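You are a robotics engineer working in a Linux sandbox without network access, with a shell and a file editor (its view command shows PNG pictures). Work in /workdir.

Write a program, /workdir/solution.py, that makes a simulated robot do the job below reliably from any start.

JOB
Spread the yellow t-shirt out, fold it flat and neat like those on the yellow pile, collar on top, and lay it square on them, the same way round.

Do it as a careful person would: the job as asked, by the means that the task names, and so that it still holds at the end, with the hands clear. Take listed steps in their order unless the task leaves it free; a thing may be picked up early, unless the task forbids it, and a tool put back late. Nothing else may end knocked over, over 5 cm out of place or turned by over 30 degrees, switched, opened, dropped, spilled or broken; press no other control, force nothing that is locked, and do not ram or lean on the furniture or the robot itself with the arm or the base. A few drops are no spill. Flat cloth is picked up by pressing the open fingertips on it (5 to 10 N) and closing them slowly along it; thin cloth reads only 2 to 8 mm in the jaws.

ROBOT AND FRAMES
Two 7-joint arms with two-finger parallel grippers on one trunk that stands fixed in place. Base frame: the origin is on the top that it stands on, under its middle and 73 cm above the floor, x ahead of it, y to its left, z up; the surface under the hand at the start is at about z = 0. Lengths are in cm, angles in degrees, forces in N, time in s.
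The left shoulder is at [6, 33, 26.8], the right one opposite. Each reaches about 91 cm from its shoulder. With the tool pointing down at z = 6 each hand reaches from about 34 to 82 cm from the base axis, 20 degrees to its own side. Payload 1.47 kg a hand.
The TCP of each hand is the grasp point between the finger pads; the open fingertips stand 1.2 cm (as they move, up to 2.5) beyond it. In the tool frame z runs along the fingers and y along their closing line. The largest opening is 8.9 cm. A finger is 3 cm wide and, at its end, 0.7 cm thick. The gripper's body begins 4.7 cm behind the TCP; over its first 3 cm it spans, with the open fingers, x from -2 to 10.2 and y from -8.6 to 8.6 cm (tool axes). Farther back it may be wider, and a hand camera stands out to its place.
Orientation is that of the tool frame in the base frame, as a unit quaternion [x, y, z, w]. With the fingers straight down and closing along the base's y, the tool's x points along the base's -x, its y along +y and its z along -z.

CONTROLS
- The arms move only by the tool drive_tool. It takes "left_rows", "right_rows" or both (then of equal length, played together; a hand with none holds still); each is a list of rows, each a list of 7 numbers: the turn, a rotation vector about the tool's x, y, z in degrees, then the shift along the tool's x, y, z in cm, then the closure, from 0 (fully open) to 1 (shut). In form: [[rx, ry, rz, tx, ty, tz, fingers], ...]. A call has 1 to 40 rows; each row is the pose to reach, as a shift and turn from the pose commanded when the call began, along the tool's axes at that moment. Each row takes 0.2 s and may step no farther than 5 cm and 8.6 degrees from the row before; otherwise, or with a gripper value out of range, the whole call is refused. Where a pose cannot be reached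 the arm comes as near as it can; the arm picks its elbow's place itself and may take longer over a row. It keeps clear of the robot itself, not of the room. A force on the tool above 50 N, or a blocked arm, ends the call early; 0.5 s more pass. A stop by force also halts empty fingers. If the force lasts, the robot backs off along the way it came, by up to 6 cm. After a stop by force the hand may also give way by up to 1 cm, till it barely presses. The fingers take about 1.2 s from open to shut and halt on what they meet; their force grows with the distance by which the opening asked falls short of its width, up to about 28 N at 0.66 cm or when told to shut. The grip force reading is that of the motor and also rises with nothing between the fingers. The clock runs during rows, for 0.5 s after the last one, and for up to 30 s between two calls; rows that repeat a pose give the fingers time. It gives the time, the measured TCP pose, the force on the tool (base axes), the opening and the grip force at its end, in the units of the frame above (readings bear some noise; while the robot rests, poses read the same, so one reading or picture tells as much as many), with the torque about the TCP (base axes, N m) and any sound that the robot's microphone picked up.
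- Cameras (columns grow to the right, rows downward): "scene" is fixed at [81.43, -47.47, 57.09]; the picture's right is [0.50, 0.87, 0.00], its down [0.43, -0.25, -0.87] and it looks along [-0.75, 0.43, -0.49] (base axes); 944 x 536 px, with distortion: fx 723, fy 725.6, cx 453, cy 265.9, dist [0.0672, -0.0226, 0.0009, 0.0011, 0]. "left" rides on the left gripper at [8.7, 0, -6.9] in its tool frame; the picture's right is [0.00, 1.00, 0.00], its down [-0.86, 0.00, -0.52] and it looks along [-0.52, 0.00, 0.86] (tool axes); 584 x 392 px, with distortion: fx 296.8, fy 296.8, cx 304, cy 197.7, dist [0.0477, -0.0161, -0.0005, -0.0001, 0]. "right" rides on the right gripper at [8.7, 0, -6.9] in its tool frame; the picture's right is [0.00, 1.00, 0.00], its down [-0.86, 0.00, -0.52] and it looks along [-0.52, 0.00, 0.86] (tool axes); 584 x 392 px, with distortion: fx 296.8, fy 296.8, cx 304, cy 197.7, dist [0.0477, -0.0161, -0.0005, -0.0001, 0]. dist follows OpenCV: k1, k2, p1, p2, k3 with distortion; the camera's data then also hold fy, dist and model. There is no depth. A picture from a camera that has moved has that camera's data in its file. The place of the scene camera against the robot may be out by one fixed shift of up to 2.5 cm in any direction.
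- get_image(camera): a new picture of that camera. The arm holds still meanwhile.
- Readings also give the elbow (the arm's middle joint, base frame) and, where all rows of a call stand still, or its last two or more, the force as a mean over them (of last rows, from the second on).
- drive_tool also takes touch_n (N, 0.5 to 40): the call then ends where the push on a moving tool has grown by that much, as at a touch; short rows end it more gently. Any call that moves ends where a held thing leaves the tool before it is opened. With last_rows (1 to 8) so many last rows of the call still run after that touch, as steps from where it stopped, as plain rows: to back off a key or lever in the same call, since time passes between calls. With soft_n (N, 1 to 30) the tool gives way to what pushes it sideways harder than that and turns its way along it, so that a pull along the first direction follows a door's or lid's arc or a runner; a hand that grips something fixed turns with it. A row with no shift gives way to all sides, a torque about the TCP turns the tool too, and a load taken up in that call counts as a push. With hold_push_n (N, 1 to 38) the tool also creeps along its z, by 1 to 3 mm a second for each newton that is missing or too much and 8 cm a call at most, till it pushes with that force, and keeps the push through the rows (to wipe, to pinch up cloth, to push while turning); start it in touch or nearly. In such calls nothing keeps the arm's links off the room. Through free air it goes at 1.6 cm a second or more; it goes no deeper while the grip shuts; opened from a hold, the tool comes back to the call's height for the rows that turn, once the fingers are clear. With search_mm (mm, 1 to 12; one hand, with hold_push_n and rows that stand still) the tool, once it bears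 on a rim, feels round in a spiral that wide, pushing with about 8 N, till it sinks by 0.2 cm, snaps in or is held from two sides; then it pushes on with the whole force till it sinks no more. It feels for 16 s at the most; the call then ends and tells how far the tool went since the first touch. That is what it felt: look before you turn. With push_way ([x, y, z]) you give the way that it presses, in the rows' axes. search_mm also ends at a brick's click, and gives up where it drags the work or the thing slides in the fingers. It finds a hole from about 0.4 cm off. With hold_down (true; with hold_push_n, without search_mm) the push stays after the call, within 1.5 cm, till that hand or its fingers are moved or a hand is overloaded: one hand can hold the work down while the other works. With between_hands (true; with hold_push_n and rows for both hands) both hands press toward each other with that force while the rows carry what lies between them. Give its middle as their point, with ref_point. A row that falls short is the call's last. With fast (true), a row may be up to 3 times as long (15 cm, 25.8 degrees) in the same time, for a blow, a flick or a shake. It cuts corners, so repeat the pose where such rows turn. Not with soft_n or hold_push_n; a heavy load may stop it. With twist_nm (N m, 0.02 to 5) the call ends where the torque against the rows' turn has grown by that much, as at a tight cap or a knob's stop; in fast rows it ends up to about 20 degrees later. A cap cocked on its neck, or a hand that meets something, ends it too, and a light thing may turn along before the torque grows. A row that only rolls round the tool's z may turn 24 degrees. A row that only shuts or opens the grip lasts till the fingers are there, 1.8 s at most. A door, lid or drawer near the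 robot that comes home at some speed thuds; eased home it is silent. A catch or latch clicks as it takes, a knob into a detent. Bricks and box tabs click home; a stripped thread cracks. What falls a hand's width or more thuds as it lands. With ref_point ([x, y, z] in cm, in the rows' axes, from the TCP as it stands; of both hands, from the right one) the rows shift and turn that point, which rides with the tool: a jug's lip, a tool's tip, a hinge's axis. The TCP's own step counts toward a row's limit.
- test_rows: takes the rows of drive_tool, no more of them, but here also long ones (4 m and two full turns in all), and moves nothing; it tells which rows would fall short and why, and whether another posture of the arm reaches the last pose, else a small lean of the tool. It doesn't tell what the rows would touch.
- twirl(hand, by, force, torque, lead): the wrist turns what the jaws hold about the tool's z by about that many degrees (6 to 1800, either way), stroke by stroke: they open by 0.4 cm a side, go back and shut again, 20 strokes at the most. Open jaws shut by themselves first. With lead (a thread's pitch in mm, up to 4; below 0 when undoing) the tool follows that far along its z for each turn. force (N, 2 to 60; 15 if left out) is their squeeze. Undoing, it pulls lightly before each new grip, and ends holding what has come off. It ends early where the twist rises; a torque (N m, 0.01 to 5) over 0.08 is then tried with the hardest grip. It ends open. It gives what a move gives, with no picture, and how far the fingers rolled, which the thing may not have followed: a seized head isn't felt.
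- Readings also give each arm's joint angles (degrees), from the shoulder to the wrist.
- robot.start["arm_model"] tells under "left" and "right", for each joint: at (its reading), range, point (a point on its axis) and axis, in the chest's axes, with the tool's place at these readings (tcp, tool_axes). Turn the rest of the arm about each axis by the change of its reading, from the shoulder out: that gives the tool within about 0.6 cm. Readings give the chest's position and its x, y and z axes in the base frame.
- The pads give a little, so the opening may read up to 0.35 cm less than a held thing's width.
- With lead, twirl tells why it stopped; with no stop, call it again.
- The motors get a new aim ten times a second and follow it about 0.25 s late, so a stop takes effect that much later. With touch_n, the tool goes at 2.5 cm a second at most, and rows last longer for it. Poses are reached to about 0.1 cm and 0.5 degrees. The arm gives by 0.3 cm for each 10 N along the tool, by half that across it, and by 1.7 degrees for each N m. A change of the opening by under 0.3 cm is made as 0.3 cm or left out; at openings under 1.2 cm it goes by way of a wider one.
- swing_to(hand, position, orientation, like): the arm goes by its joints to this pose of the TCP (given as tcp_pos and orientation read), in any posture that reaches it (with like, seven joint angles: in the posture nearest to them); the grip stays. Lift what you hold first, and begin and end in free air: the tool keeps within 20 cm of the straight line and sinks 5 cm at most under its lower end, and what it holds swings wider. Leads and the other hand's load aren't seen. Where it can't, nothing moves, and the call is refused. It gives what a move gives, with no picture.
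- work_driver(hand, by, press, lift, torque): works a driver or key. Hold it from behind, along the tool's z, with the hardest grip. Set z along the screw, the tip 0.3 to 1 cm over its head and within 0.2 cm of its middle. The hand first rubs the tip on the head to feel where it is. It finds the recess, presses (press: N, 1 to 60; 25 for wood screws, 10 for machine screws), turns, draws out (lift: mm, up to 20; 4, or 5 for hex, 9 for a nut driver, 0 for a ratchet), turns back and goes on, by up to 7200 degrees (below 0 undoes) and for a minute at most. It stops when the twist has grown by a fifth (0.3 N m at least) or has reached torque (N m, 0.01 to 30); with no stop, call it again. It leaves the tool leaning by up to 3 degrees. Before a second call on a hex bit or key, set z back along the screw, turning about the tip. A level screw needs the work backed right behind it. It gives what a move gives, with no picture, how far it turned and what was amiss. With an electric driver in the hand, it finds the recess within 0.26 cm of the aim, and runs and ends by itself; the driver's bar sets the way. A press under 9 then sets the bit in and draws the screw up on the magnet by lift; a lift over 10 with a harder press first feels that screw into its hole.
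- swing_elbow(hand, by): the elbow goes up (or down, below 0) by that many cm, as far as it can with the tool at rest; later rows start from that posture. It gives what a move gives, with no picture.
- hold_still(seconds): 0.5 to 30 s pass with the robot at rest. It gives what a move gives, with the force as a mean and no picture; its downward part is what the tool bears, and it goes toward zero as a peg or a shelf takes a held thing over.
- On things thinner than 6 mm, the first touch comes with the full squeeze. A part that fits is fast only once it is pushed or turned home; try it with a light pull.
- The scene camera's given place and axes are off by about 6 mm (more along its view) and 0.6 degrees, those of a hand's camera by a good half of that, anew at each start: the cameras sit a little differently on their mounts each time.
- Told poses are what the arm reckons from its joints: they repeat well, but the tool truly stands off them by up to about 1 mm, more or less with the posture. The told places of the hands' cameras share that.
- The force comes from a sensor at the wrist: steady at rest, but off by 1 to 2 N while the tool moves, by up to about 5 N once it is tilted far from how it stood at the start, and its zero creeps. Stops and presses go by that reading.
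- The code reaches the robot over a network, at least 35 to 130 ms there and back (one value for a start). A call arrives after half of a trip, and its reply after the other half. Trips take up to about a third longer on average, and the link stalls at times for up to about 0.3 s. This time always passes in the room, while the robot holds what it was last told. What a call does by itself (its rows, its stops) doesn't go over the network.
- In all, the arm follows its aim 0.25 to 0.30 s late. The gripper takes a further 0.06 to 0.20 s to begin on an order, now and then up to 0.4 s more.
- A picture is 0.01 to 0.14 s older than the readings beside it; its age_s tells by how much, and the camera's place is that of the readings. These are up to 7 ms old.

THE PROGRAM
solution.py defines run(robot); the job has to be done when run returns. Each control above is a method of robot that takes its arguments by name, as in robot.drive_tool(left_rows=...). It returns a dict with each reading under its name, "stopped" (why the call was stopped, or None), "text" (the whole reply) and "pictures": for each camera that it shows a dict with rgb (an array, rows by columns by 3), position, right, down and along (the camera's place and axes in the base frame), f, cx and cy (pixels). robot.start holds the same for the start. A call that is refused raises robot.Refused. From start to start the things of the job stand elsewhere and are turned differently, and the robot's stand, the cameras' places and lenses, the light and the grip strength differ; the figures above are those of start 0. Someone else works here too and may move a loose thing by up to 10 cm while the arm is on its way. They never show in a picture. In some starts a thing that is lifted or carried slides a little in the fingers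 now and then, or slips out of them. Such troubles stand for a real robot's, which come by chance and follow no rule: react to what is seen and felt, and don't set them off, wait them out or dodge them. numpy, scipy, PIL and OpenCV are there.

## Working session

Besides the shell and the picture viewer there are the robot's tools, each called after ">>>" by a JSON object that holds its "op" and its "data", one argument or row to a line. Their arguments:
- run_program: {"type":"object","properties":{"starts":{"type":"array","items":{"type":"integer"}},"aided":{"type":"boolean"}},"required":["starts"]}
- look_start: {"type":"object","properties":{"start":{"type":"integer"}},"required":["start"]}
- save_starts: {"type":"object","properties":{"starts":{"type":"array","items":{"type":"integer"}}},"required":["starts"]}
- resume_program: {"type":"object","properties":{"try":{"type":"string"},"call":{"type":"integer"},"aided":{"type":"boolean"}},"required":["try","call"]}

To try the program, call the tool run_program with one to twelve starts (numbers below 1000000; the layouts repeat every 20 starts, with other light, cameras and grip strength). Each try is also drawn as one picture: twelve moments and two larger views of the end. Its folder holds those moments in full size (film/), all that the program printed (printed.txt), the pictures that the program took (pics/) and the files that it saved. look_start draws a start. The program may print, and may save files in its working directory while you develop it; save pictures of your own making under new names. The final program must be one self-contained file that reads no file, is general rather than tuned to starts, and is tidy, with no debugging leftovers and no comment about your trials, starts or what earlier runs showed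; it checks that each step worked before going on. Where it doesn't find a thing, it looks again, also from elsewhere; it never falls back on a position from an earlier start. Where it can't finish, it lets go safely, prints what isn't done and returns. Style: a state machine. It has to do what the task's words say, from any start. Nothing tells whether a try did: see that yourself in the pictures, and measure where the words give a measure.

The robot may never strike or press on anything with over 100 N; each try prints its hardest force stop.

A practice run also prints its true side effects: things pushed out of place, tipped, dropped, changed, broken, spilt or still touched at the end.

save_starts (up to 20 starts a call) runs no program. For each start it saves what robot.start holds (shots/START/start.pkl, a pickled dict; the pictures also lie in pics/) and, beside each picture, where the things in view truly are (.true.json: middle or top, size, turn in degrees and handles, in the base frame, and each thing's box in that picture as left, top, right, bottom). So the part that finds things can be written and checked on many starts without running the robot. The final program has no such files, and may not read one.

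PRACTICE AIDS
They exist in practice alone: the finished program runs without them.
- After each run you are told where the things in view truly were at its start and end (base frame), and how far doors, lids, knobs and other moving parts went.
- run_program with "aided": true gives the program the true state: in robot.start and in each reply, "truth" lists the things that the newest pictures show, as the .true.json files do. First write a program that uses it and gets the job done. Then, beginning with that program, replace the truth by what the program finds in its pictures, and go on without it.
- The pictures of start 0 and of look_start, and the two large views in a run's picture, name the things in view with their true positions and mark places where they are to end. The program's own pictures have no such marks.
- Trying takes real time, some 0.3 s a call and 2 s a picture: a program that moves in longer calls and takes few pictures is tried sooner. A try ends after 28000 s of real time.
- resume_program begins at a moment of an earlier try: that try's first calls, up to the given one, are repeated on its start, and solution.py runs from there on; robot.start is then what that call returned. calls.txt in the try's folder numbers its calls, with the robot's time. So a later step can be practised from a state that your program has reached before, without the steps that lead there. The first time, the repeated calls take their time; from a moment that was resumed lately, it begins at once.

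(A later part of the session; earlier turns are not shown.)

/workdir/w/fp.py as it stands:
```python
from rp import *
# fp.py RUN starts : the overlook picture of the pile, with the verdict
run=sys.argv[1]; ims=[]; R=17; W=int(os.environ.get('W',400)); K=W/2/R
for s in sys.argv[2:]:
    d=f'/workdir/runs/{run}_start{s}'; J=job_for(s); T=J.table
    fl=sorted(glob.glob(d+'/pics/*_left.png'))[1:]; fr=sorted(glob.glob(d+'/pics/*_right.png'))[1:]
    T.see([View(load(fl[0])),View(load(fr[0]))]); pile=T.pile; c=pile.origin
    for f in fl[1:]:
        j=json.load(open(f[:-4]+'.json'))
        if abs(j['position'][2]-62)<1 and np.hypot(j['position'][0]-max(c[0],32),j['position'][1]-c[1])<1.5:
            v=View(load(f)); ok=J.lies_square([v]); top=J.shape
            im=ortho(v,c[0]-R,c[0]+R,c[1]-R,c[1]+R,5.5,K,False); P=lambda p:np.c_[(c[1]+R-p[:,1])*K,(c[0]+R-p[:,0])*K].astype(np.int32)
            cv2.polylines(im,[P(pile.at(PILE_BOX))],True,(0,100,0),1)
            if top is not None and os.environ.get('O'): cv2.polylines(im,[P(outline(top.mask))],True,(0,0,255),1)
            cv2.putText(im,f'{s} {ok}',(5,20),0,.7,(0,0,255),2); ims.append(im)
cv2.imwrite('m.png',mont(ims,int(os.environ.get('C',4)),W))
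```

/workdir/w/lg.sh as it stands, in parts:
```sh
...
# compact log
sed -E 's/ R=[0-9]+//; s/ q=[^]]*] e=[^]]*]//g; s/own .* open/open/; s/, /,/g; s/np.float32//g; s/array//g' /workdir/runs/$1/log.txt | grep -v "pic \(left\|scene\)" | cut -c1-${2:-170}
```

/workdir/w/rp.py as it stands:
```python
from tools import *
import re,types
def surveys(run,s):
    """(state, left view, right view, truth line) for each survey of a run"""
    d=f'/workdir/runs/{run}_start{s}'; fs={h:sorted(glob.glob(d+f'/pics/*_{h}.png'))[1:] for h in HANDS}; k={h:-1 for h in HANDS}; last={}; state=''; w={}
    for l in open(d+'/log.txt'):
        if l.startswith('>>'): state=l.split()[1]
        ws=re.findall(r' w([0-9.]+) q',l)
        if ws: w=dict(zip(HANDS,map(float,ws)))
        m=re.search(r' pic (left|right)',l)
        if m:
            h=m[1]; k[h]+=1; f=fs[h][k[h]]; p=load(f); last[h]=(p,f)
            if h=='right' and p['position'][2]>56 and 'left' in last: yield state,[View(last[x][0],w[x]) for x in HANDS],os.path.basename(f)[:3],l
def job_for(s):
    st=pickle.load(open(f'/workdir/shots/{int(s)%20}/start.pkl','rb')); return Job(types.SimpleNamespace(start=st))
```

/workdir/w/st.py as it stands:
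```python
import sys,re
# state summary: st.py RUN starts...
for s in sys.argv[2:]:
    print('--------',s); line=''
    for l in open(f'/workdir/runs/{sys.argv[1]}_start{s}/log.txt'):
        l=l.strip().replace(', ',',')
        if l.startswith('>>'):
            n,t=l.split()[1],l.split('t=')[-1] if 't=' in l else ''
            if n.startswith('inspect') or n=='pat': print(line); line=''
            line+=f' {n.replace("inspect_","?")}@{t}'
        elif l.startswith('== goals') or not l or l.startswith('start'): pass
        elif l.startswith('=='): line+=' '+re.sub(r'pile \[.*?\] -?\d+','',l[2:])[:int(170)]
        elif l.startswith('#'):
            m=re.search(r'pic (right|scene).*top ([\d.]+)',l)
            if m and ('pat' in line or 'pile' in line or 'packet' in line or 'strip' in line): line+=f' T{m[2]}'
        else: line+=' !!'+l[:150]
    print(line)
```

```bash
cd /workdir/w; for s in 22 25 36 38 44 46 47 40 43 49 51 52; do head -1 ../runs/027_start$s/log.txt; done; python3 st.py 027 22 25 36 38 44 46 47 40 43 49 51 52 | cut -c1-260 | grep -v "area 0.2" | sed 's/ share [0-9.]*//; s/!!fit//'
```

```text
start -1 {'TIME_LIMIT': 385, 'TIME_TO_START_OVER': 2000, 'FORCE': False, 'LAY': 1}
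start -1 {'TIME_LIMIT': 385, 'TIME_TO_START_OVER': 2000, 'FORCE': False, 'LAY': 1}
start -1 {'TIME_LIMIT': 385, 'TIME_TO_START_OVER': 2000, 'FORCE': False, 'LAY': 1}
start -1 {'TIME_LIMIT': 385, 'TIME_TO_START_OVER': 2000, 'FORCE': False, 'LAY': 1}
start -1 {'TIME_LIMIT': 385, 'TIME_TO_START_OVER': 2000, 'FORCE': False, 'LAY': 1}
start -1 {'TIME_LIMIT': 385, 'TIME_TO_START_OVER': 2000, 'FORCE': False, 'LAY': 1}
start -1 {'TIME_LIMIT': 385, 'TIME_TO_START_OVER': 2000, 'FORCE': False, 'LAY': 1}
start -1 {'TIME_LIMIT': 385, 'TIME_TO_START_OVER': 2000, 'FORCE': False, 'LAY': 1}
start -1 {'TIME_LIMIT': 385, 'TIME_TO_START_OVER': 2000, 'FORCE': False, 'LAY': 1}
start -1 {'TIME_LIMIT': 385, 'TIME_TO_START_OVER': 2000, 'FORCE': False, 'LAY': 1}
start -1 {'TIME_LIMIT': 385, 'TIME_TO_START_OVER': 2000, 'FORCE': False, 'LAY': 1}
start -1 {'TIME_LIMIT': 385, 'TIME_TO_START_OVER': 2000, 'FORCE': False, 'LAY': 1}
-------- 22

 ?spread@90  flat False  area 0.7   [57.2 -8.9] 132 up False miss [[1.0,2.4],[2.8,20.1]] [0.74,0.31] ok False take_edge@94 lay_out@115  LAY (8,2,0)  span 33.3 31.3
 ?spread@132  area 0.95   [ 43.  -10.9] 92 up False miss [[0.4,1.7],[0.4,3.4]] [0.87,0.51] ok True smooth_hem@135
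 ?spread@147  flat True  area 0.98   [ 43.8 -11.9] 93 up False miss [[1.1,1.9],[0.8,1.0]] [0.86,0.93] ok True fold_sides@152
 ?strip@196 T2.7  fit [ 44.1 -12.2] 92 excess [1.0625,0.0,0.0,0.0] lack [0.0,0.0,0.0] w [16.5 16.1 16.8 16.4] neck 0.6 turn_strip@198
 ?strip@216 T2.3  fit [40.9 -5.7] 172 excess [0.0,0.0,0.0,0.0] lack [1.8125,0.0,0.0] w [16.6 16.6 17.3 17.1] neck -0.1 fold_in_half@226
 ?packet@248 T3.6  fit [50.4 -7.5] -10 excess [0.3125,0.0,0.0,0.0] lack [0.0,0.0,0.0] w [17.2 17.8 17.7] neck 0 stack@254 pat_flat@287
 ?pile@318  square True (array([-0.3, 0.4]),-2) T7.4  fit [27.9 24.3] 18 excess [0.0625,0.0,0.0,0.0] lack [0.0,0.0,0.0] w [18.  18.3 18.9] neck 0 !!Done: the folded t-shirt lies on the pile.
-------- 25

 ?spread@90  flat False  area 0.6   [61.4 -3.7] 125 up False miss [[0.8,4.3],[11.0,21.6]] [0.7,0.22] ok False take_edge@94 lay_out@115  LAY (8,2,0)  span 33.1 31.3
 ?spread@131  area 0.98   [ 43.3 -10.8] 96 up False miss [[0.3,0.5],[0.7,2.5]] [0.93,0.75] ok True smooth_hem@133
 ?spread@146  flat True  area 1.0   [ 44.1 -11.3] 96 up False miss [[0.5,0.4],[0.7,0.8]] [0.92,0.97] ok True fold_sides@150 !!Setback: the right hand holds no cloth recover@184
 ?spread@186  flat False  area 0.51   [ 36.5 -14.1] -87 up False miss [[9.1,0.6],[23.6,14.5]] [0.61,0.01] ok False take_edge@189 take_tips@189 draw_out@189 trail_out@223 lay_diagonal@242
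 ?spread@261  flat False  area 0.49   [62.6 -0. ] 54 up False miss [[9.4,5.5],[24.5,0.2]] [0.33,0.25] ok False take_edge@264 take_tips@264 lay_out@297  LAY (8,2,0)  span 30.6 30.5
 ?spread@316  flat False  area 0.69   [38.5 -5.5] -170 up False miss [[1.4,0.9],[16.6,9.9]] [0.76,0.08] ok False take_edge@322 take_tips@322 lay_out@359  LAY (8,2,0)  span 32.4 30.5
 ?spread@374  flat False  area 0.47   [ 39.9 -21.7] -82 up False miss [[17.5,1.3],[14.3,4.0]] [0.34,0.18] ok False take_edge@377 take_tips@377 draw_out@377 give_up@411 !!Not done: the t-shirt is not spread out.
-------- 36

 ?spread@86  flat False  area 0.67   [58.4 -8. ] 135 up False miss [[0.9,0.8],[1.6,21.6]] [0.78,0.33] ok False take_edge@91 lay_out@114  LAY (8,2,0)  span 33.3 31.3
 ?spread@129  area 0.95   [ 42.2 -14.4] 101 up False miss [[0.7,1.1],[0.9,3.0]] [0.86,0.71] ok True smooth_hem@132
 ?spread@144  flat True  area 0.97   [ 43.4 -15.4] 101 up False miss [[0.7,0.9],[1.2,1.0]] [0.92,0.94] ok True fold_sides@149
 ?strip@194 T2.5  fit [ 43.2 -16.3] 99 excess [0.0,0.0,0.0,0.0] lack [0.0,0.0,0.0] w [17.4 17.7 17.3 16.7] neck 0.5 turn_strip@199
 ?strip@219 T2.6  fit [42.2 -8.1] 172 excess [0.0,0.0,0.0,0.0] lack [2.125,0.0,0.0] w [17.3 17.7 17.5 16.6] neck -0.2 fold_in_half@226
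 ?packet@252 T3.6  fit [51.4 -9.8] -6 excess [0.125,0.0,0.0,0.0] lack [0.0,0.0,0.0] w [18.3 17.9 17.5] neck 0 stack@258 pat_flat@290
 ?pile@320  square True (array([ 0.2,-0.4]),1) T7.4  fit [28.8 19.6] 21 excess [0.0,0.0,0.0,0.0] lack [0.0,0.0,0.0] w [18.6 18.6 18.4] neck 0 !!Done: the folded t-shirt lies on the pile.
-------- 38

 ?spread@96  flat False  area 0.67   [59.7 -3.4] 147 up False miss [[0.7,2.3],[0.4,21.5]] [0.78,0.34] ok False take_edge@102 lay_out@132  LAY (8,2,0)  span 33.2 31.3
 ?spread@148  area 0.94   [ 42.  -13.1] 101 up False miss [[0.5,1.8],[0.6,4.1]] [0.69,0.69] ok True smooth_hem@150
 ?spread@160  flat True  area 0.97   [ 42.7 -13.6] 101 up False miss [[0.4,0.8],[0.3,0.6]] [0.95,0.97] ok True fold_sides@163
 ?strip@206 T2.1  fit [ 43.4 -14.1] 102 excess [0.0,0.0,0.0,0.0] lack [0.0,0.0,0.0] w [17.1 17.2 17.7 16.8] neck 0.1 turn_strip@208
 ?strip@226 T2.2  fit [40.1 -5.8] 171 excess [0.0,0.0,0.0,0.0] lack [0.0,0.0,0.0] w [17.1 17.4 18.1 17.3] neck -0.5 fold_in_half@233
 ?packet@260 T3.7  fit [50.4 -7.7] -6 excess [0.0,0.0,0.0,0.0] lack [0.0,0.0,0.0] w [18.  18.  17.7] neck 0 stack@265 pat_flat@300
 ?pile@332  square True (array([-0.3,-0.2]),1) T7.1  fit [31.2 21.4] 8 excess [0.0,0.0,0.0,0.0] lack [0.0,0.0,0.0] w [18.3 18.3 18.6] neck 0 !!Done: the folded t-shirt lies on the pile.
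-------- 44

 ?spread@86  flat False  area 0.72   [ 48.8 -15.6] 126 up False miss [[1.3,1.5],[7.7,18.5]] [0.83,0.24] ok False take_edge@93 take_tips@93 lay_out@124  LAY (8,2,0)  span 30.1 30.5
 ?spread@139  flat False  area 0.69   [ 38.4 -20.9] 90 up False miss [[1.2,8.9],[9.0,11.6]] [0.39,0.25] ok False take_edge@142 take_tips@142 lay_out@171  LAY (8,2,0) !!Setback: the left hand holds no cloth recover@176 trail_out@204 lay_diagonal
 ?spread@240  flat False  area 0.59   [ 53.1 -10.5] 137 up False miss [[1.0,2.9],[6.4,23.2]] [0.72,0.16] ok False take_edge@244 lay_out@274  LAY (8,2,0)  span 33.1 31.3
 ?spread@290  area 0.96   [ 38.7 -15.3] 101 up False miss [[0.5,0.9],[0.8,3.0]] [0.93,0.75] ok True smooth_hem@294
 ?spread@306  flat True  area 0.98   [ 39.7 -16. ] 102 up False miss [[0.8,1.0],[0.8,0.9]] [0.95,0.95] ok True fold_sides@310
 ?strip@358 T2.5  fit [ 41.8 -16.4] 100 excess [0.0,0.0,0.0,0.0] lack [0.0,0.0,0.0] w [15.9 16.5 16.7 16.2] neck 0.7 turn_strip@361
 ?strip@379 T2.6  fit [39.1 -8.8] 172 excess [0.0,0.0,0.0,0.0] lack [0.625,0.0,0.0] w [16.4 16.6 17.1 16.4] neck 0.1 give_up@387 !!Not done: the t-shirt is not folded.
-------- 46

 ?spread@64  flat False  area 0.61   [61.1 -4. ] 65 up False miss [[3.3,0.4],[21.5,3.0]] [0.61,0.11] ok False take_edge@67 lay_out@90  LAY (8,2,0)  span 33.2 31.3
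 ?spread@106  flat False  area 0.95   [ 44.1 -13.8] 95 up False miss [[0.7,1.4],[4.3,0.7]] [0.76,0.41] ok False take_edge@109 lay_out@132  LAY (8,2,0)  span 33.2 31.3
 ?spread@149  area 1.0   [ 43.4 -13.4] 92 up False miss [[1.0,2.5],[0.9,0.9]] [0.74,0.87] ok True smooth_hem@151
 ?spread@163  flat True  area 1.01   [ 41.8 -15.1] 90 up False miss [[1.0,1.9],[0.3,1.0]] [0.83,0.85] ok True fold_sides@167
 ?strip@206 T2.5  fit [ 42.7 -15.4] 90 excess [1.375,0.125,0.0,0.0] lack [0.125,0.0,0.0] w [17.4 17.4 17.7 17.2] neck 0.9 turn_strip@210
 ?strip@228 T2.4  fit [40.2 -5.8] 171 excess [0.5,0.0,0.0,0.0] lack [0.0,0.0,0.0] w [17.3 17.8 17.9 17.3] neck 0.2 fold_in_half@235
 ?packet@266 T4.6  fit [51.2 -7.4] -11 excess [0.0,0.0,0.0,0.0] lack [0.0,0.0,0.0] w [18.8 18.5 17.8] neck 0 stack@271 pat_flat@309
 ?pile@337  square True (array([-0.2, 0.5]),-5) T8.8  fit [29.3 24. ] -16 excess [0.625,0.0,0.0,0.0] lack [0.0,0.0,0.0] w [18.3 19.4 18.1] neck 0 !!Done: the folded t-shirt lies on the pile.
-------- 47

 ?spread@85  flat False  area 0.75   [56.6 -6.4] 136 up False miss [[0.9,1.3],[0.9,18.7]] [0.82,0.34] ok False take_edge@89 lay_out@110  LAY (8,2,0)  span 33.1 31.3
 ?spread@126  area 0.93   [43.1 -6.8] 96 up False miss [[0.1,2.0],[0.5,4.3]] [0.71,0.74] ok True smooth_hem@129
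 ?spread@140  flat True  area 0.95   [43.7 -7.5] 96 up False miss [[0.7,1.5],[0.7,0.4]] [0.86,0.94] ok True fold_sides@143
 ?strip@181 T2.4  fit [45.6 -7.7] 95 excess [0.125,0.0,0.0,0.0] lack [0.0,0.0,0.0] w [17.2 17.3 17.2 16.8] neck 1.2 turn_strip@184
 ?strip@203 T2.5  fit [42.6 -5.9] 171 excess [0.0,0.0,0.0,0.0] lack [2.375,1.0,0.3125] w [17.7 17.6 18.2 17.6] neck 0.4 fold_in_half@209
 ?packet@233 T6.9  fit [53.9 -7.7] -8 excess [1.125,0.0,0.0,0.0] lack [0.0,0.0,0.0] w [19.4 18.1 18.3] neck 0 stack@238 pat_flat@272
 ?pile@296  square True (array([-0.2,-0. ]),-2) T10.1  fit [28.3 26.4] 5 excess [0.125,0.0,0.0,0.0] lack [0.0,0.0,0.0] w [18.7 18.2 18.2] neck 0 !!Done: the folded t-shirt lies on the pile.
-------- 40

 ?spread@95  flat False  area 0.66   [58.9 -4.5] 140 up False miss [[0.9,3.1],[0.5,21.4]] [0.63,0.38] ok False take_edge@101 lay_out@130  LAY (8,2,0)  span 33.2 31.3
 ?spread@147  area 0.92   [43.7 -7.9] 96 up False miss [[1.4,1.6],[0.9,4.3]] [0.76,0.47] ok True smooth_hem@149
 ?spread@160  area 0.94   [45.  -9.8] 95 up False miss [[2.1,3.0],[0.5,1.8]] [0.77,0.89] ok True smooth_hem@164
 ?spread@175  flat True  area 0.95   [ 44.1 -10.8] 92 up False miss [[1.9,1.1],[0.6,2.0]] [0.92,0.87] ok True fold_sides@178
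 ?strip@220 T3.3  fit [ 45.5 -11.5] 86 excess [0.0,0.0,0.0,0.0] lack [0.5625,0.0,0.0] w [16.4 16.4 16.2 14.9] neck 1.6 turn_strip@222
 ?strip@241 T3.3  fit [41.1 -4.5] 172 excess [0.0,0.0,0.0,0.0] lack [0.0625,0.0,0.0] w [16.5 16.8 16.7 15.6] neck 1.1 fold_in_half@250
 ?packet@279 T4.1  fit [51.6 -6.2] -9 excess [0.0,0.0,0.0,0.0] lack [0.0,0.0,0.0] w [17.  16.7 16.4] neck 0 stack@285 pat_flat@319
 ?pile@351  square True (array([-0.3,-0.2]),0) T7.3  fit [30.6 26.3] 10 excess [3.625,0.9375,0.0625,0.0] lack [0.0,0.0,0.0] w [17.7 17.8 18.4] neck 0 !!Done: the folded t-shirt lies on the pile.
-------- 43

 ?spread@88  flat False  area 0.69   [58.6 -6.4] 141 up False miss [[1.5,0.6],[1.0,20.6]] [0.75,0.33] ok False take_edge@94 lay_out@115  LAY (8,2,0)  span 33.3 31.3
 ?spread@130  area 0.98   [ 42.7 -15.3] 101 up False miss [[0.2,0.9],[0.7,2.4]] [0.97,0.75] ok True smooth_hem@132
 ?spread@141  flat True  area 1.0   [ 43.5 -15.8] 101 up False miss [[0.5,1.4],[0.5,0.7]] [0.94,0.95] ok True fold_sides@145
 ?strip@182 T2.3  fit [ 44.1 -16. ] 100 excess [0.0625,0.0,0.0,0.0] lack [0.0,0.0,0.0] w [17.  17.4 17.8 18.4] neck 0.8 turn_strip@185
 ?strip@203 T2.4  fit [40.3 -6. ] 172 excess [0.0,0.0,0.0,0.0] lack [1.1875,0.0,0.0] w [17.6 17.5 18.1 18.1] neck -0.4 fold_in_half@210
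 ?packet@235 T4.0  fit [50.3 -7.7] -7 excess [0.25,0.0,0.0,0.0] lack [0.0,0.0,0.0] w [18.1 18.2 18.6] neck 0 stack@240 pat_flat@277
 ?pile@306  square True (array([-0.2, 0.8]),-2) T7.6  fit [28.6 21. ] -5 excess [4.375,0.0,0.0,0.0] lack [0.0,0.0,0.0] w [19.  19.7 20.2] neck 0 !!Done: the folded t-shirt lies on the pile.
-------- 49

 ?spread@86  flat False  area 0.68   [ 58.9 -11.2] 133 up False miss [[1.2,2.4],[2.4,21.2]] [0.76,0.32] ok False take_edge@91 lay_out@121  LAY (8,2,0)  span 33.2 31.3
 ?spread@136  area 0.92   [ 44.4 -14.8] 100 up False miss [[0.4,1.9],[0.8,5.0]] [0.84,0.48] ok True smooth_hem@139
 ?spread@150  flat True  area 0.95   [ 46.4 -16. ] 103 up False miss [[0.9,1.7],[0.8,2.2]] [0.86,0.71] ok True fold_sides@155
 ?strip@192 T2.6  fit [ 47.3 -16.7] 103 excess [0.0,0.0,0.0,0.0] lack [0.0,0.0,0.0] w [16.6 16.9 17.1 16.8] neck 0.4 turn_strip@196
 ?strip@215 T2.6  fit [40.9 -5.8] 171 excess [0.0,0.0,0.0,0.0] lack [2.5625,0.0,0.0] w [17.1 17.4 17.1 17.3] neck -0.2 fold_in_half@223
 ?packet@250 T3.7  fit [50.9 -7.8] -10 excess [0.0,0.0,0.0,0.0] lack [0.0,0.0,0.0] w [18.1 17.5 17.2] neck 0 stack@256 pat_flat@292
 ?pile@321  square True (array([-0.3, 0.2]),-2) T7.3  fit [30.8 21.2] -5 excess [0.6875,0.0,0.0,0.0] lack [0.0,0.0,0.0] w [18.4 18.5 19. ] neck 0 !!Done: the folded t-shirt lies on the pile.
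-------- 51

 ?spread@93  flat False  area 0.66   [60.1 -3.2] 145 up False miss [[0.6,3.4],[0.3,21.9]] [0.75,0.34] ok False take_edge@97 lay_out@125  LAY (8,2,0)  span 33.1 31.3
 ?spread@143  area 0.94   [ 43.3 -10.2] 96 up False miss [[0.4,2.6],[0.6,5.1]] [0.69,0.71] ok True smooth_hem@145
 ?spread@156  flat True  area 0.97   [ 44.3 -11. ] 96 up False miss [[0.8,2.1],[0.3,0.8]] [0.8,0.95] ok True fold_sides@159
 ?strip@204 T2.7  fit [ 45.9 -10.8] 96 excess [0.0,0.0,0.0,0.0] lack [0.0,0.0,0.0] w [17.5 18.  17.7 17.3] neck 0.9 turn_strip@207
 ?strip@226 T2.7  fit [41.1 -5.7] 171 excess [0.0,0.0,0.0,0.0] lack [0.0,0.0,0.0] w [17.9 17.9 18.1 17.9] neck 0.5 fold_in_half@232
 ?packet@263 T4.4  fit [52.3 -7.3] -10 excess [0.0,0.0,0.0,0.0] lack [0.0,0.0,0.0] w [18.4 18.4 18.2] neck 0 stack@267 pat_flat@312
 ?pile@340  square False (array([-0.4, 1.2]),-8) T8.6 T8.6  square False (array([-0.3, 1. ]),-6) T8.6 !!Setback: the t-shirt does not lie square on the pile  fit [29.1 27.3] -17 excess [23.75,8.875,2.0625,0.0] lack [0.0,0.0,0.0] w [20.6 22.4 19.5] n
-------- 52

 ?spread@87  flat False  area 0.7   [56.7 -8.2] 134 up False miss [[1.6,3.3],[2.4,20.1]] [0.69,0.31] ok False take_edge@92 lay_out@119  LAY (8,2,0)  span 33.4 31.3
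 ?spread@134  flat False  area 0.86   [ 41.5 -12.4] 90 up False miss [[0.7,4.3],[0.1,8.1]] [0.55,0.48] ok False take_edge@137 lay_out@156  LAY (8,2,0)  span 33.2 31.3
 ?spread@172  area 0.94   [ 43.4 -11.6] 94 up True miss [[0.5,3.6],[1.4,4.5]] [0.7,0.72] ok True smooth_hem@174
 ?spread@185  area 0.96   [ 45. -13.] 94 up True miss [[1.2,2.0],[3.1,1.2]] [0.89,0.82] ok True take_edge@191 lay_out@210  LAY (8,2,0)  span 33.0 31.3
 ?spread@227  flat False  area 0.84   [40.9 -7.3] 105 up False miss [[3.0,0.3],[8.6,1.9]] [0.64,0.26] ok False take_edge@230 lay_out@254  LAY (8,2,0) !!Setback: the left hand holds no cloth recover@260 trail_out@287 lay_diagonal@306
 ?spread@324  area 0.64   [58.9 -4.6] 143 up True miss [[1.0,4.0],[1.0,22.3]] [0.68,0.37] ok False take_edge@326 lay_out@352  LAY (8,2,0)  span 33.1 31.3
 ?spread@368  area 0.79   [ 42.1 -11.6] 94 up True miss [[1.5,3.3],[1.1,5.6]] [0.33,0.36] ok False take_edge@371 give_up@392 !!Not done: the t-shirt is not spread out.
```

```bash
cd /workdir/w; head -qn1 ../runs/026_start{21,22,24}/log.txt; W=530 C=3 python3 fp.py 027 22 36 38 40 43 49 46 47 51; cat pk.py | head -20
```

```text
start -1 {'TIME_LIMIT': 660, 'TIME_TO_START_OVER': 60, 'BRUSH_HEIGHT': 2.5, 'FORCE': False}
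start -1 {'TIME_LIMIT': 660, 'TIME_TO_START_OVER': 60, 'BRUSH_HEIGHT': 2.5, 'FORCE': False}
start -1 {'TIME_LIMIT': 660, 'TIME_TO_START_OVER': 60, 'BRUSH_HEIGHT': 2.5, 'FORCE': False}
from rp import *
# pk.py RUN STATE starts : the surveys of a state, cropped round the shirt, with true corners
ims=[]; run,state=sys.argv[1:3]; R=float(os.environ.get('R',16)); K=200/R
for s in sys.argv[3:]:
    for st,v,n,l in surveys(run,s):
        if st!=state: continue
        m=re.search(r'own (\[\[.*\]\]) neck (\[.*?\])',l); z=5.5 if 'pile' in state else 1.2
        if m: T=np.array(eval(m[1])+[eval(m[2])]); c=(T[:2,:2].mean(0)+T[4,:2])/2
        else: T=[]; c=np.array([51,-7.])
        if state in('inspect_packet','inspect_pile') and m: c=c-[9,0]
        view=v[int(c[1]<8)]; im=ortho(view,c[0]-R,c[0]+R,c[1]-R,c[1]+R,z,K,False)
        for i,p in enumerate(T):
            q=(int((c[1]+R-p[1])*K),int((c[0]+R-p[0])*K)); cv2.circle(im,q,3,(0,0,255),-1); cv2.putText(im,'HhSsN'[i],(q[0]+4,q[1]-4),0,.6,(0,0,160),2)
        cv2.putText(im,s,(5,20),0,.7,(255,255,255),2); ims.append(im)
cv2.imwrite('m.png',mont(ims,int(os.environ.get('C',5)),int(os.environ.get('W',360))))
```

View /workdir/w/m.png

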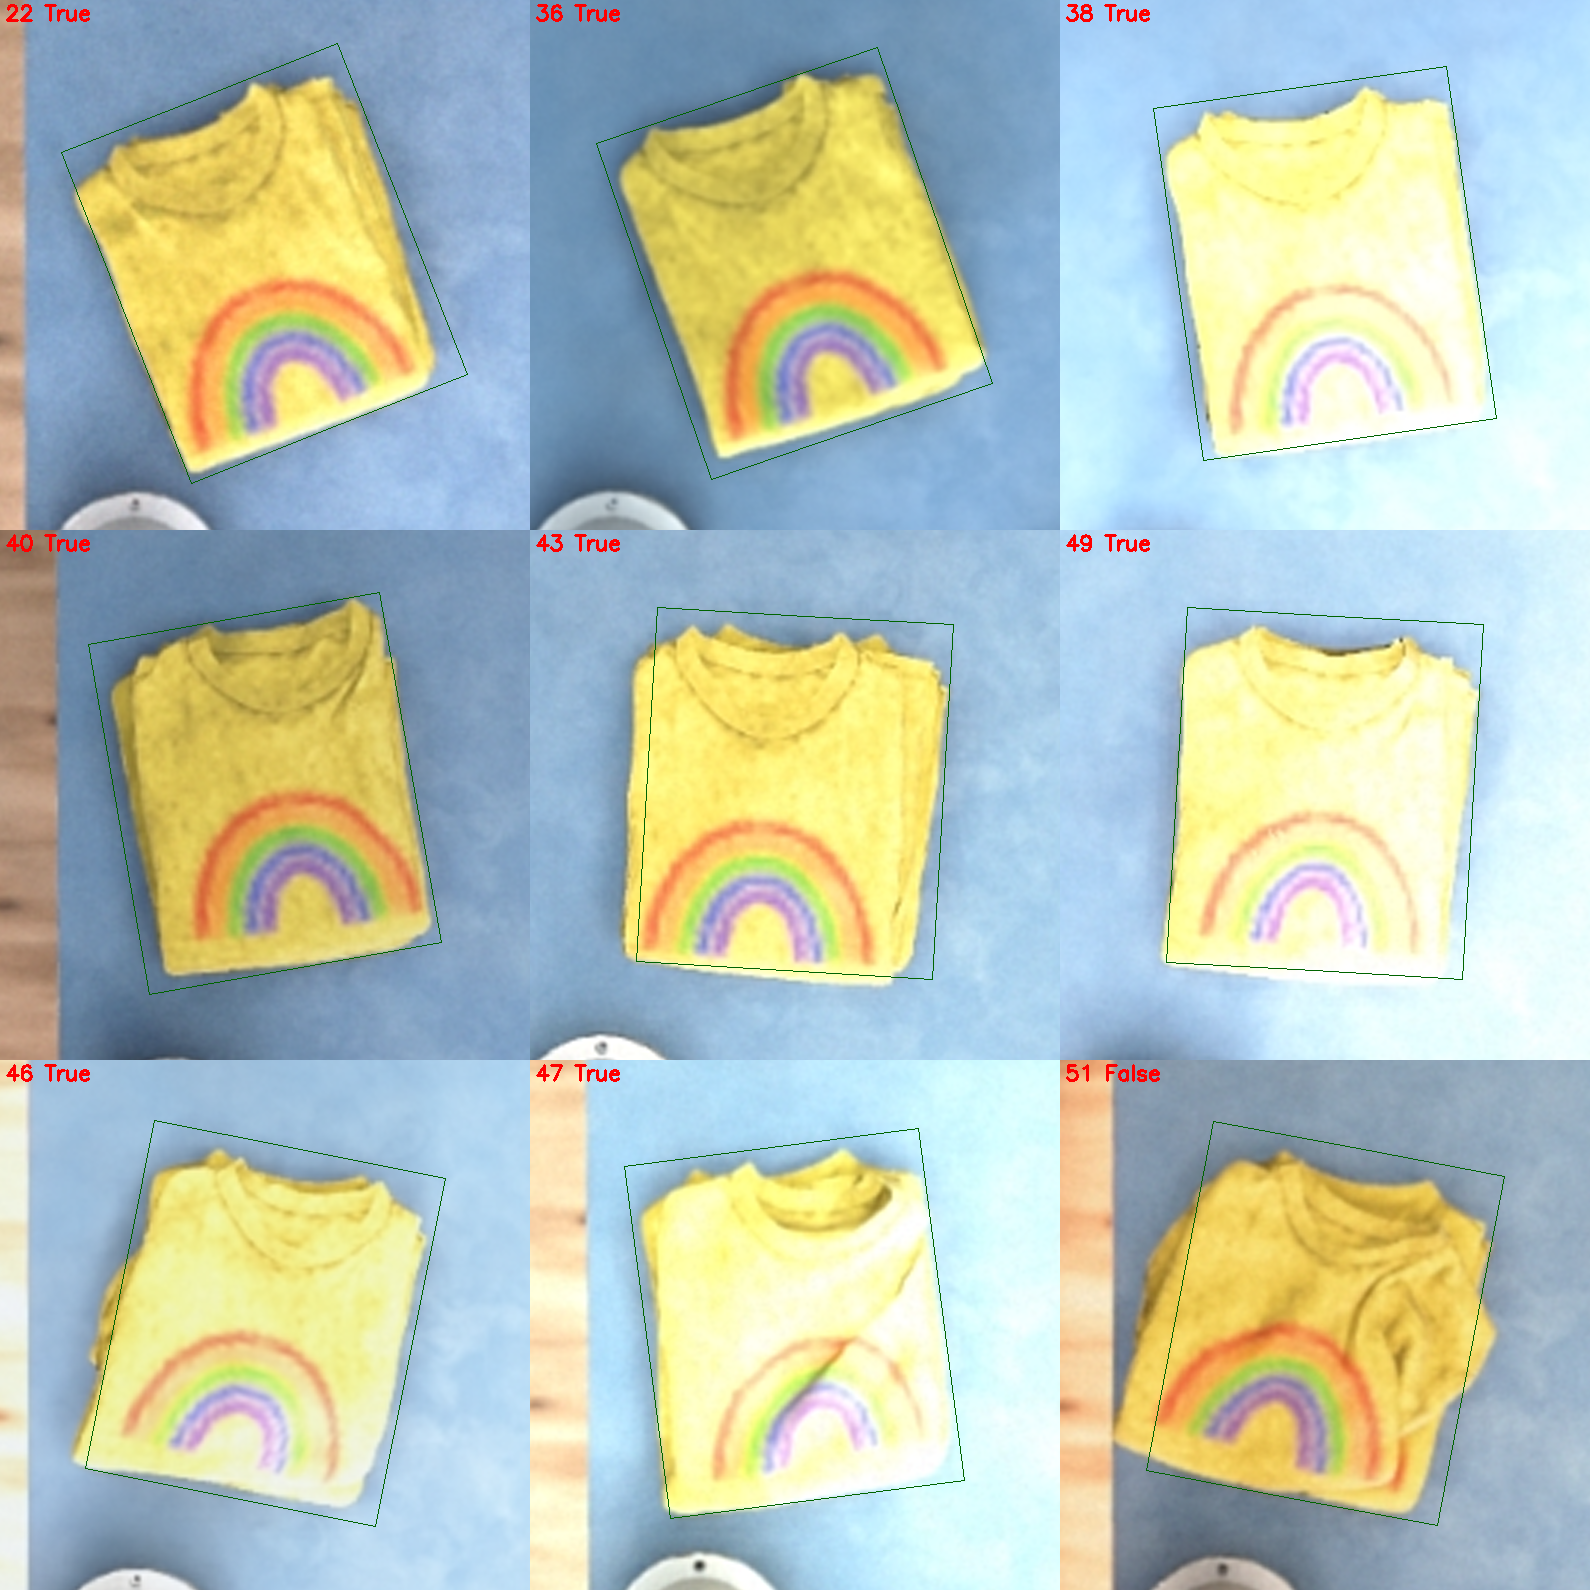

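```bash
cd /workdir/w; C=3 W=500 python3 pk.py 027 inspect_packet 22 36 38 40 43 49 46 47 51; for s in 22 36 38 40 43 49 46 47 51; do echo "--- $s"; awk '/>> fold_in_half/,/>> pat_flat/' ../runs/027_start$s/log.txt | grep -v ' pic ' | sed -E 's/ q=\[[^]]*\] e=\[[^]]*\]//g; s/ R=[0-9]+//' | grep -E 'w0\.[0-9]+ .*w0\.|>>' | sed -E 's/\[[-0-9., ]*\] F/F/g' | cut -c1-120; done
```

```text
--- 22
>> fold_in_half t=226
  #102 drive1 t=237.9 |l F[0.9, -0.2, 9.2] w0.71 |r F[1.7, -0.5, 8.4] w0.65
  #103 drive21 t=243.6 |l F[-0.2, -1.3, 0.7] w0.65 |r F[-0.1, 0.6, -0.4] w0.53
>> inspect_packet t=248
>> stack t=254
  #117 drive1 t=270.1 |l F[-0.8, 0.8, 7.8] w0.71 |r F[-1.9, -0.4, 9.1] w0.68
  #118 drive13 t=273.4 |l F[0.0, 0.2, -0.5] w0.68 |r F[0.0, -0.7, -0.5] w0.65
  #119 drive20 t=278.0 |l F[0.4, -0.8, -0.4] w0.65 |r F[-0.1, -0.1, -0.4] w0.65
  #120 drive17 t=282.1 |l F[0.4, -0.2, -0.4] w0.65 |r F[-0.2, -0.2, -0.5] w0.65
>> pat_flat t=287
--- 36
>> fold_in_half t=226
  #103 drive1 t=242.7 |l F[1.2, -0.9, 7.7] w0.45 |r F[1.8, 0.0, 8.3] w0.59
  #104 drive21 t=247.5 |l F[-0.2, -1.7, 0.9] w0.38 |r F[0.6, 1.2, 1.5] w0.49
>> inspect_packet t=252
>> stack t=258
  #118 drive1 t=273.0 |l F[-0.6, 0.1, 9.2] w0.73 |r F[-1.9, 0.3, 11.0] w0.8
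  #119 drive13 t=276.3 |l F[0.1, -0.5, -0.5] w0.63 |r F[0.0, 1.0, -0.2] w0.73
  #120 drive20 t=280.9 |l F[0.1, -2.4, 1.3] w0.63 |r F[-0.3, 1.4, -0.1] w0.66
  #121 drive18 t=285.1 |l F[0.2, -2.1, 1.2] w0.63 |r F[0.0, 0.8, -0.1] w0.66
>> pat_flat t=290
--- 38
>> fold_in_half t=233
  #100 drive1 t=248.0 |l F[1.1, -0.8, 9.4] w0.48 |r F[0.9, -0.2, 9.7] w0.6
  #101 drive21 t=253.7 |l F[0.1, -2.2, 0.9] w0.44 |r F[0.2, 1.5, 0.3] w0.48
>> inspect_packet t=260
>> stack t=265
  #115 drive1 t=283.2 |l F[2.2, -0.5, 7.7] w0.64 |r F[0.9, 0.2, 7.9] w0.68
  #116 drive13 t=286.5 |l F[0.3, -0.7, -0.5] w0.56 |r F[0.4, 0.3, -0.6] w0.6
  #117 drive19 t=291.0 |l F[0.8, -1.5, 0.7] w0.56 |r F[0.1, 0.0, -0.4] w0.6
  #118 drive17 t=295.1 |l F[0.7, -1.5, 0.5] w0.56 |r F[-0.1, 0.2, -0.1] w0.6
>> pat_flat t=300
--- 40
>> fold_in_half t=250
  #111 drive1 t=267.9 |l F[-1.2, 0.7, 7.9] w0.33 |r F[0.8, -0.9, 10.6] w0.4
  #112 drive21 t=273.6 |l F[-0.7, -1.1, -0.1] w0.26 |r F[0.3, 1.0, 0.1] w0.36
>> inspect_packet t=279
>> stack t=285
  #127 drive1 t=302.1 |l F[-1.2, 1.0, 7.3] w0.56 |r F[-1.5, 0.0, 12.0] w0.73
  #128 drive13 t=305.4 |l F[-0.6, -0.2, -0.6] w0.4 |r F[0.3, -0.1, -0.5] w0.59
  #129 drive21 t=310.2 |l F[-0.1, -0.3, -0.2] w0.4 |r F[-0.2, 0.3, -0.6] w0.56
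  #130 drive17 t=314.3 |l F[-0.7, -0.4, -0.6] w0.4 |r F[-0.2, -0.1, -0.4] w0.56
>> pat_flat t=319
--- 43
>> fold_in_half t=210
  #99 drive1 t=225.1 |l F[0.7, -0.9, 8.6] w0.61 |r F[0.9, 0.5, 8.0] w0.41
  #100 drive21 t=229.9 |l F[-0.8, -0.5, 0.5] w0.43 |r F[0.8, 0.8, -0.3] w0.41
>> inspect_packet t=235
>> stack t=240
  #113 drive1 t=259.5 |l F[0.7, -0.3, 7.4] w0.64 |r F[-0.4, 0.6, 8.1] w0.64
  #114 drive13 t=262.7 |l F[-0.6, -0.2, -1.0] w0.61 |r F[0.3, -0.4, -0.4] w0.61
  #115 drive19 t=267.2 |l F[-0.5, -0.5, -0.9] w0.55 |r F[0.7, 0.3, -0.7] w0.49
  #116 drive17 t=271.2 |l F[-0.8, -0.3, -0.8] w0.55 |r F[0.3, 0.3, -0.5] w0.49
>> pat_flat t=277
--- 49
>> fold_in_half t=223
  #103 drive1 t=239.4 |l F[0.5, -0.5, 9.6] w0.59 |r F[2.0, -0.5, 9.9] w0.59
  #104 drive21 t=244.3 |l F[-1.3, -2.2, 1.1] w0.51 |r F[0.7, 1.9, 1.5] w0.43
>> inspect_packet t=250
>> stack t=256
  #119 drive1 t=274.6 |l F[-1.4, 0.9, 9.3] w0.7 |r F[1.4, -0.3, 10.5] w0.66
  #120 drive13 t=277.8 |l F[-0.6, 0.1, -0.6] w0.59 |r F[0.2, -0.1, -0.2] w0.59
  #121 drive19 t=282.2 |l F[-0.6, -0.2, 0.1] w0.55 |r F[0.5, 0.2, 0.0] w0.55
  #122 drive17 t=286.2 |l F[-1.0, 0.0, 0.6] w0.55 |r F[0.0, 0.0, 0.5] w0.55
>> pat_flat t=292
--- 46
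>> fold_in_half t=235
  #105 drive1 t=255.2 |l F[0.0, 0.7, 9.8] w0.72 |r F[1.8, 0.7, 9.5] w0.63
  #106 drive21 t=260.1 |l F[-1.0, -1.1, 0.1] w0.6 |r F[0.3, 0.3, 0.6] w0.48
>> inspect_packet t=266
>> stack t=271
  #120 drive1 t=291.5 |l F[0.6, -0.4, 7.9] w0.69 |r F[-0.7, 0.1, 9.8] w0.45
  #121 drive13 t=294.7 |l F[-0.7, 0.0, -1.1] w0.39 |r F[0.0, 0.0, -0.3] w0.36
  #122 drive20 t=300.2 |l F[-0.7, -1.0, -1.2] w0.39 |r F[0.0, -0.1, -0.5] w0.36
  #123 drive18 t=304.4 |l F[-0.9, -0.7, -0.5] w0.39 |r F[0.0, 0.1, -0.3] w0.36
>> pat_flat t=309
--- 47
>> fold_in_half t=209
  #99 drive1 t=222.8 |l F[0.3, -2.1, 7.7] w0.69 |r F[-2.3, -1.2, 15.7] w0.49
  #100 drive21 t=228.4 |l F[0.2, -2.0, 0.6] w0.63 |r F[0.4, 1.0, 1.4] w0.4
>> inspect_packet t=233
>> stack t=238
  #113 drive1 t=253.4 |l F[-1.3, -1.1, 8.2] w0.63 |r F[-0.2, 0.2, 9.1] w0.49
  #114 drive13 t=256.7 |l F[0.6, -0.8, -0.5] w0.63 |r F[-0.4, 0.1, -0.6] w0.4
  #115 drive22 t=261.8 |l F[0.4, -0.9, -0.1] w0.59 |r F[0.1, 0.3, -0.7] w0.4
  #116 drive17 t=266.6 |l F[0.0, -0.7, -0.3] w0.63 |r F[0.0, 0.0, -0.5] w0.4
>> pat_flat t=272
--- 51
>> fold_in_half t=232
  #100 drive1 t=252.2 |l F[1.3, -1.0, 8.6] w0.61 |r F[0.5, -0.3, 10.6] w0.44
  #101 drive21 t=257.1 |l F[-0.3, -1.9, 0.4] w0.48 |r F[0.5, 1.1, 1.0] w0.37
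>> inspect_packet t=263
>> stack t=267
  #115 drive1 t=284.5 |l F[-1.4, 1.4, 10.7] w0.75 |r F[-0.6, -1.3, 9.3] w0.31
  #121 drive1 t=294.1 |l F[-1.5, 1.5, 10.8] w0.75 |r F[0.3, -1.2, 9.0] w0.48
  #122 drive13 t=297.4 |l F[0.2, -0.2, -0.6] w0.65 |r F[0.6, -0.2, -0.5] w0.44
  #123 drive22 t=302.5 |l F[0.2, -0.8, -0.2] w0.61 |r F[0.2, -0.2, -0.3] w0.44
  #124 drive17 t=306.6 |l F[-0.1, -0.2, -0.2] w0.61 |r F[0.3, -0.2, 0.0] w0.44
>> pat_flat t=312
```

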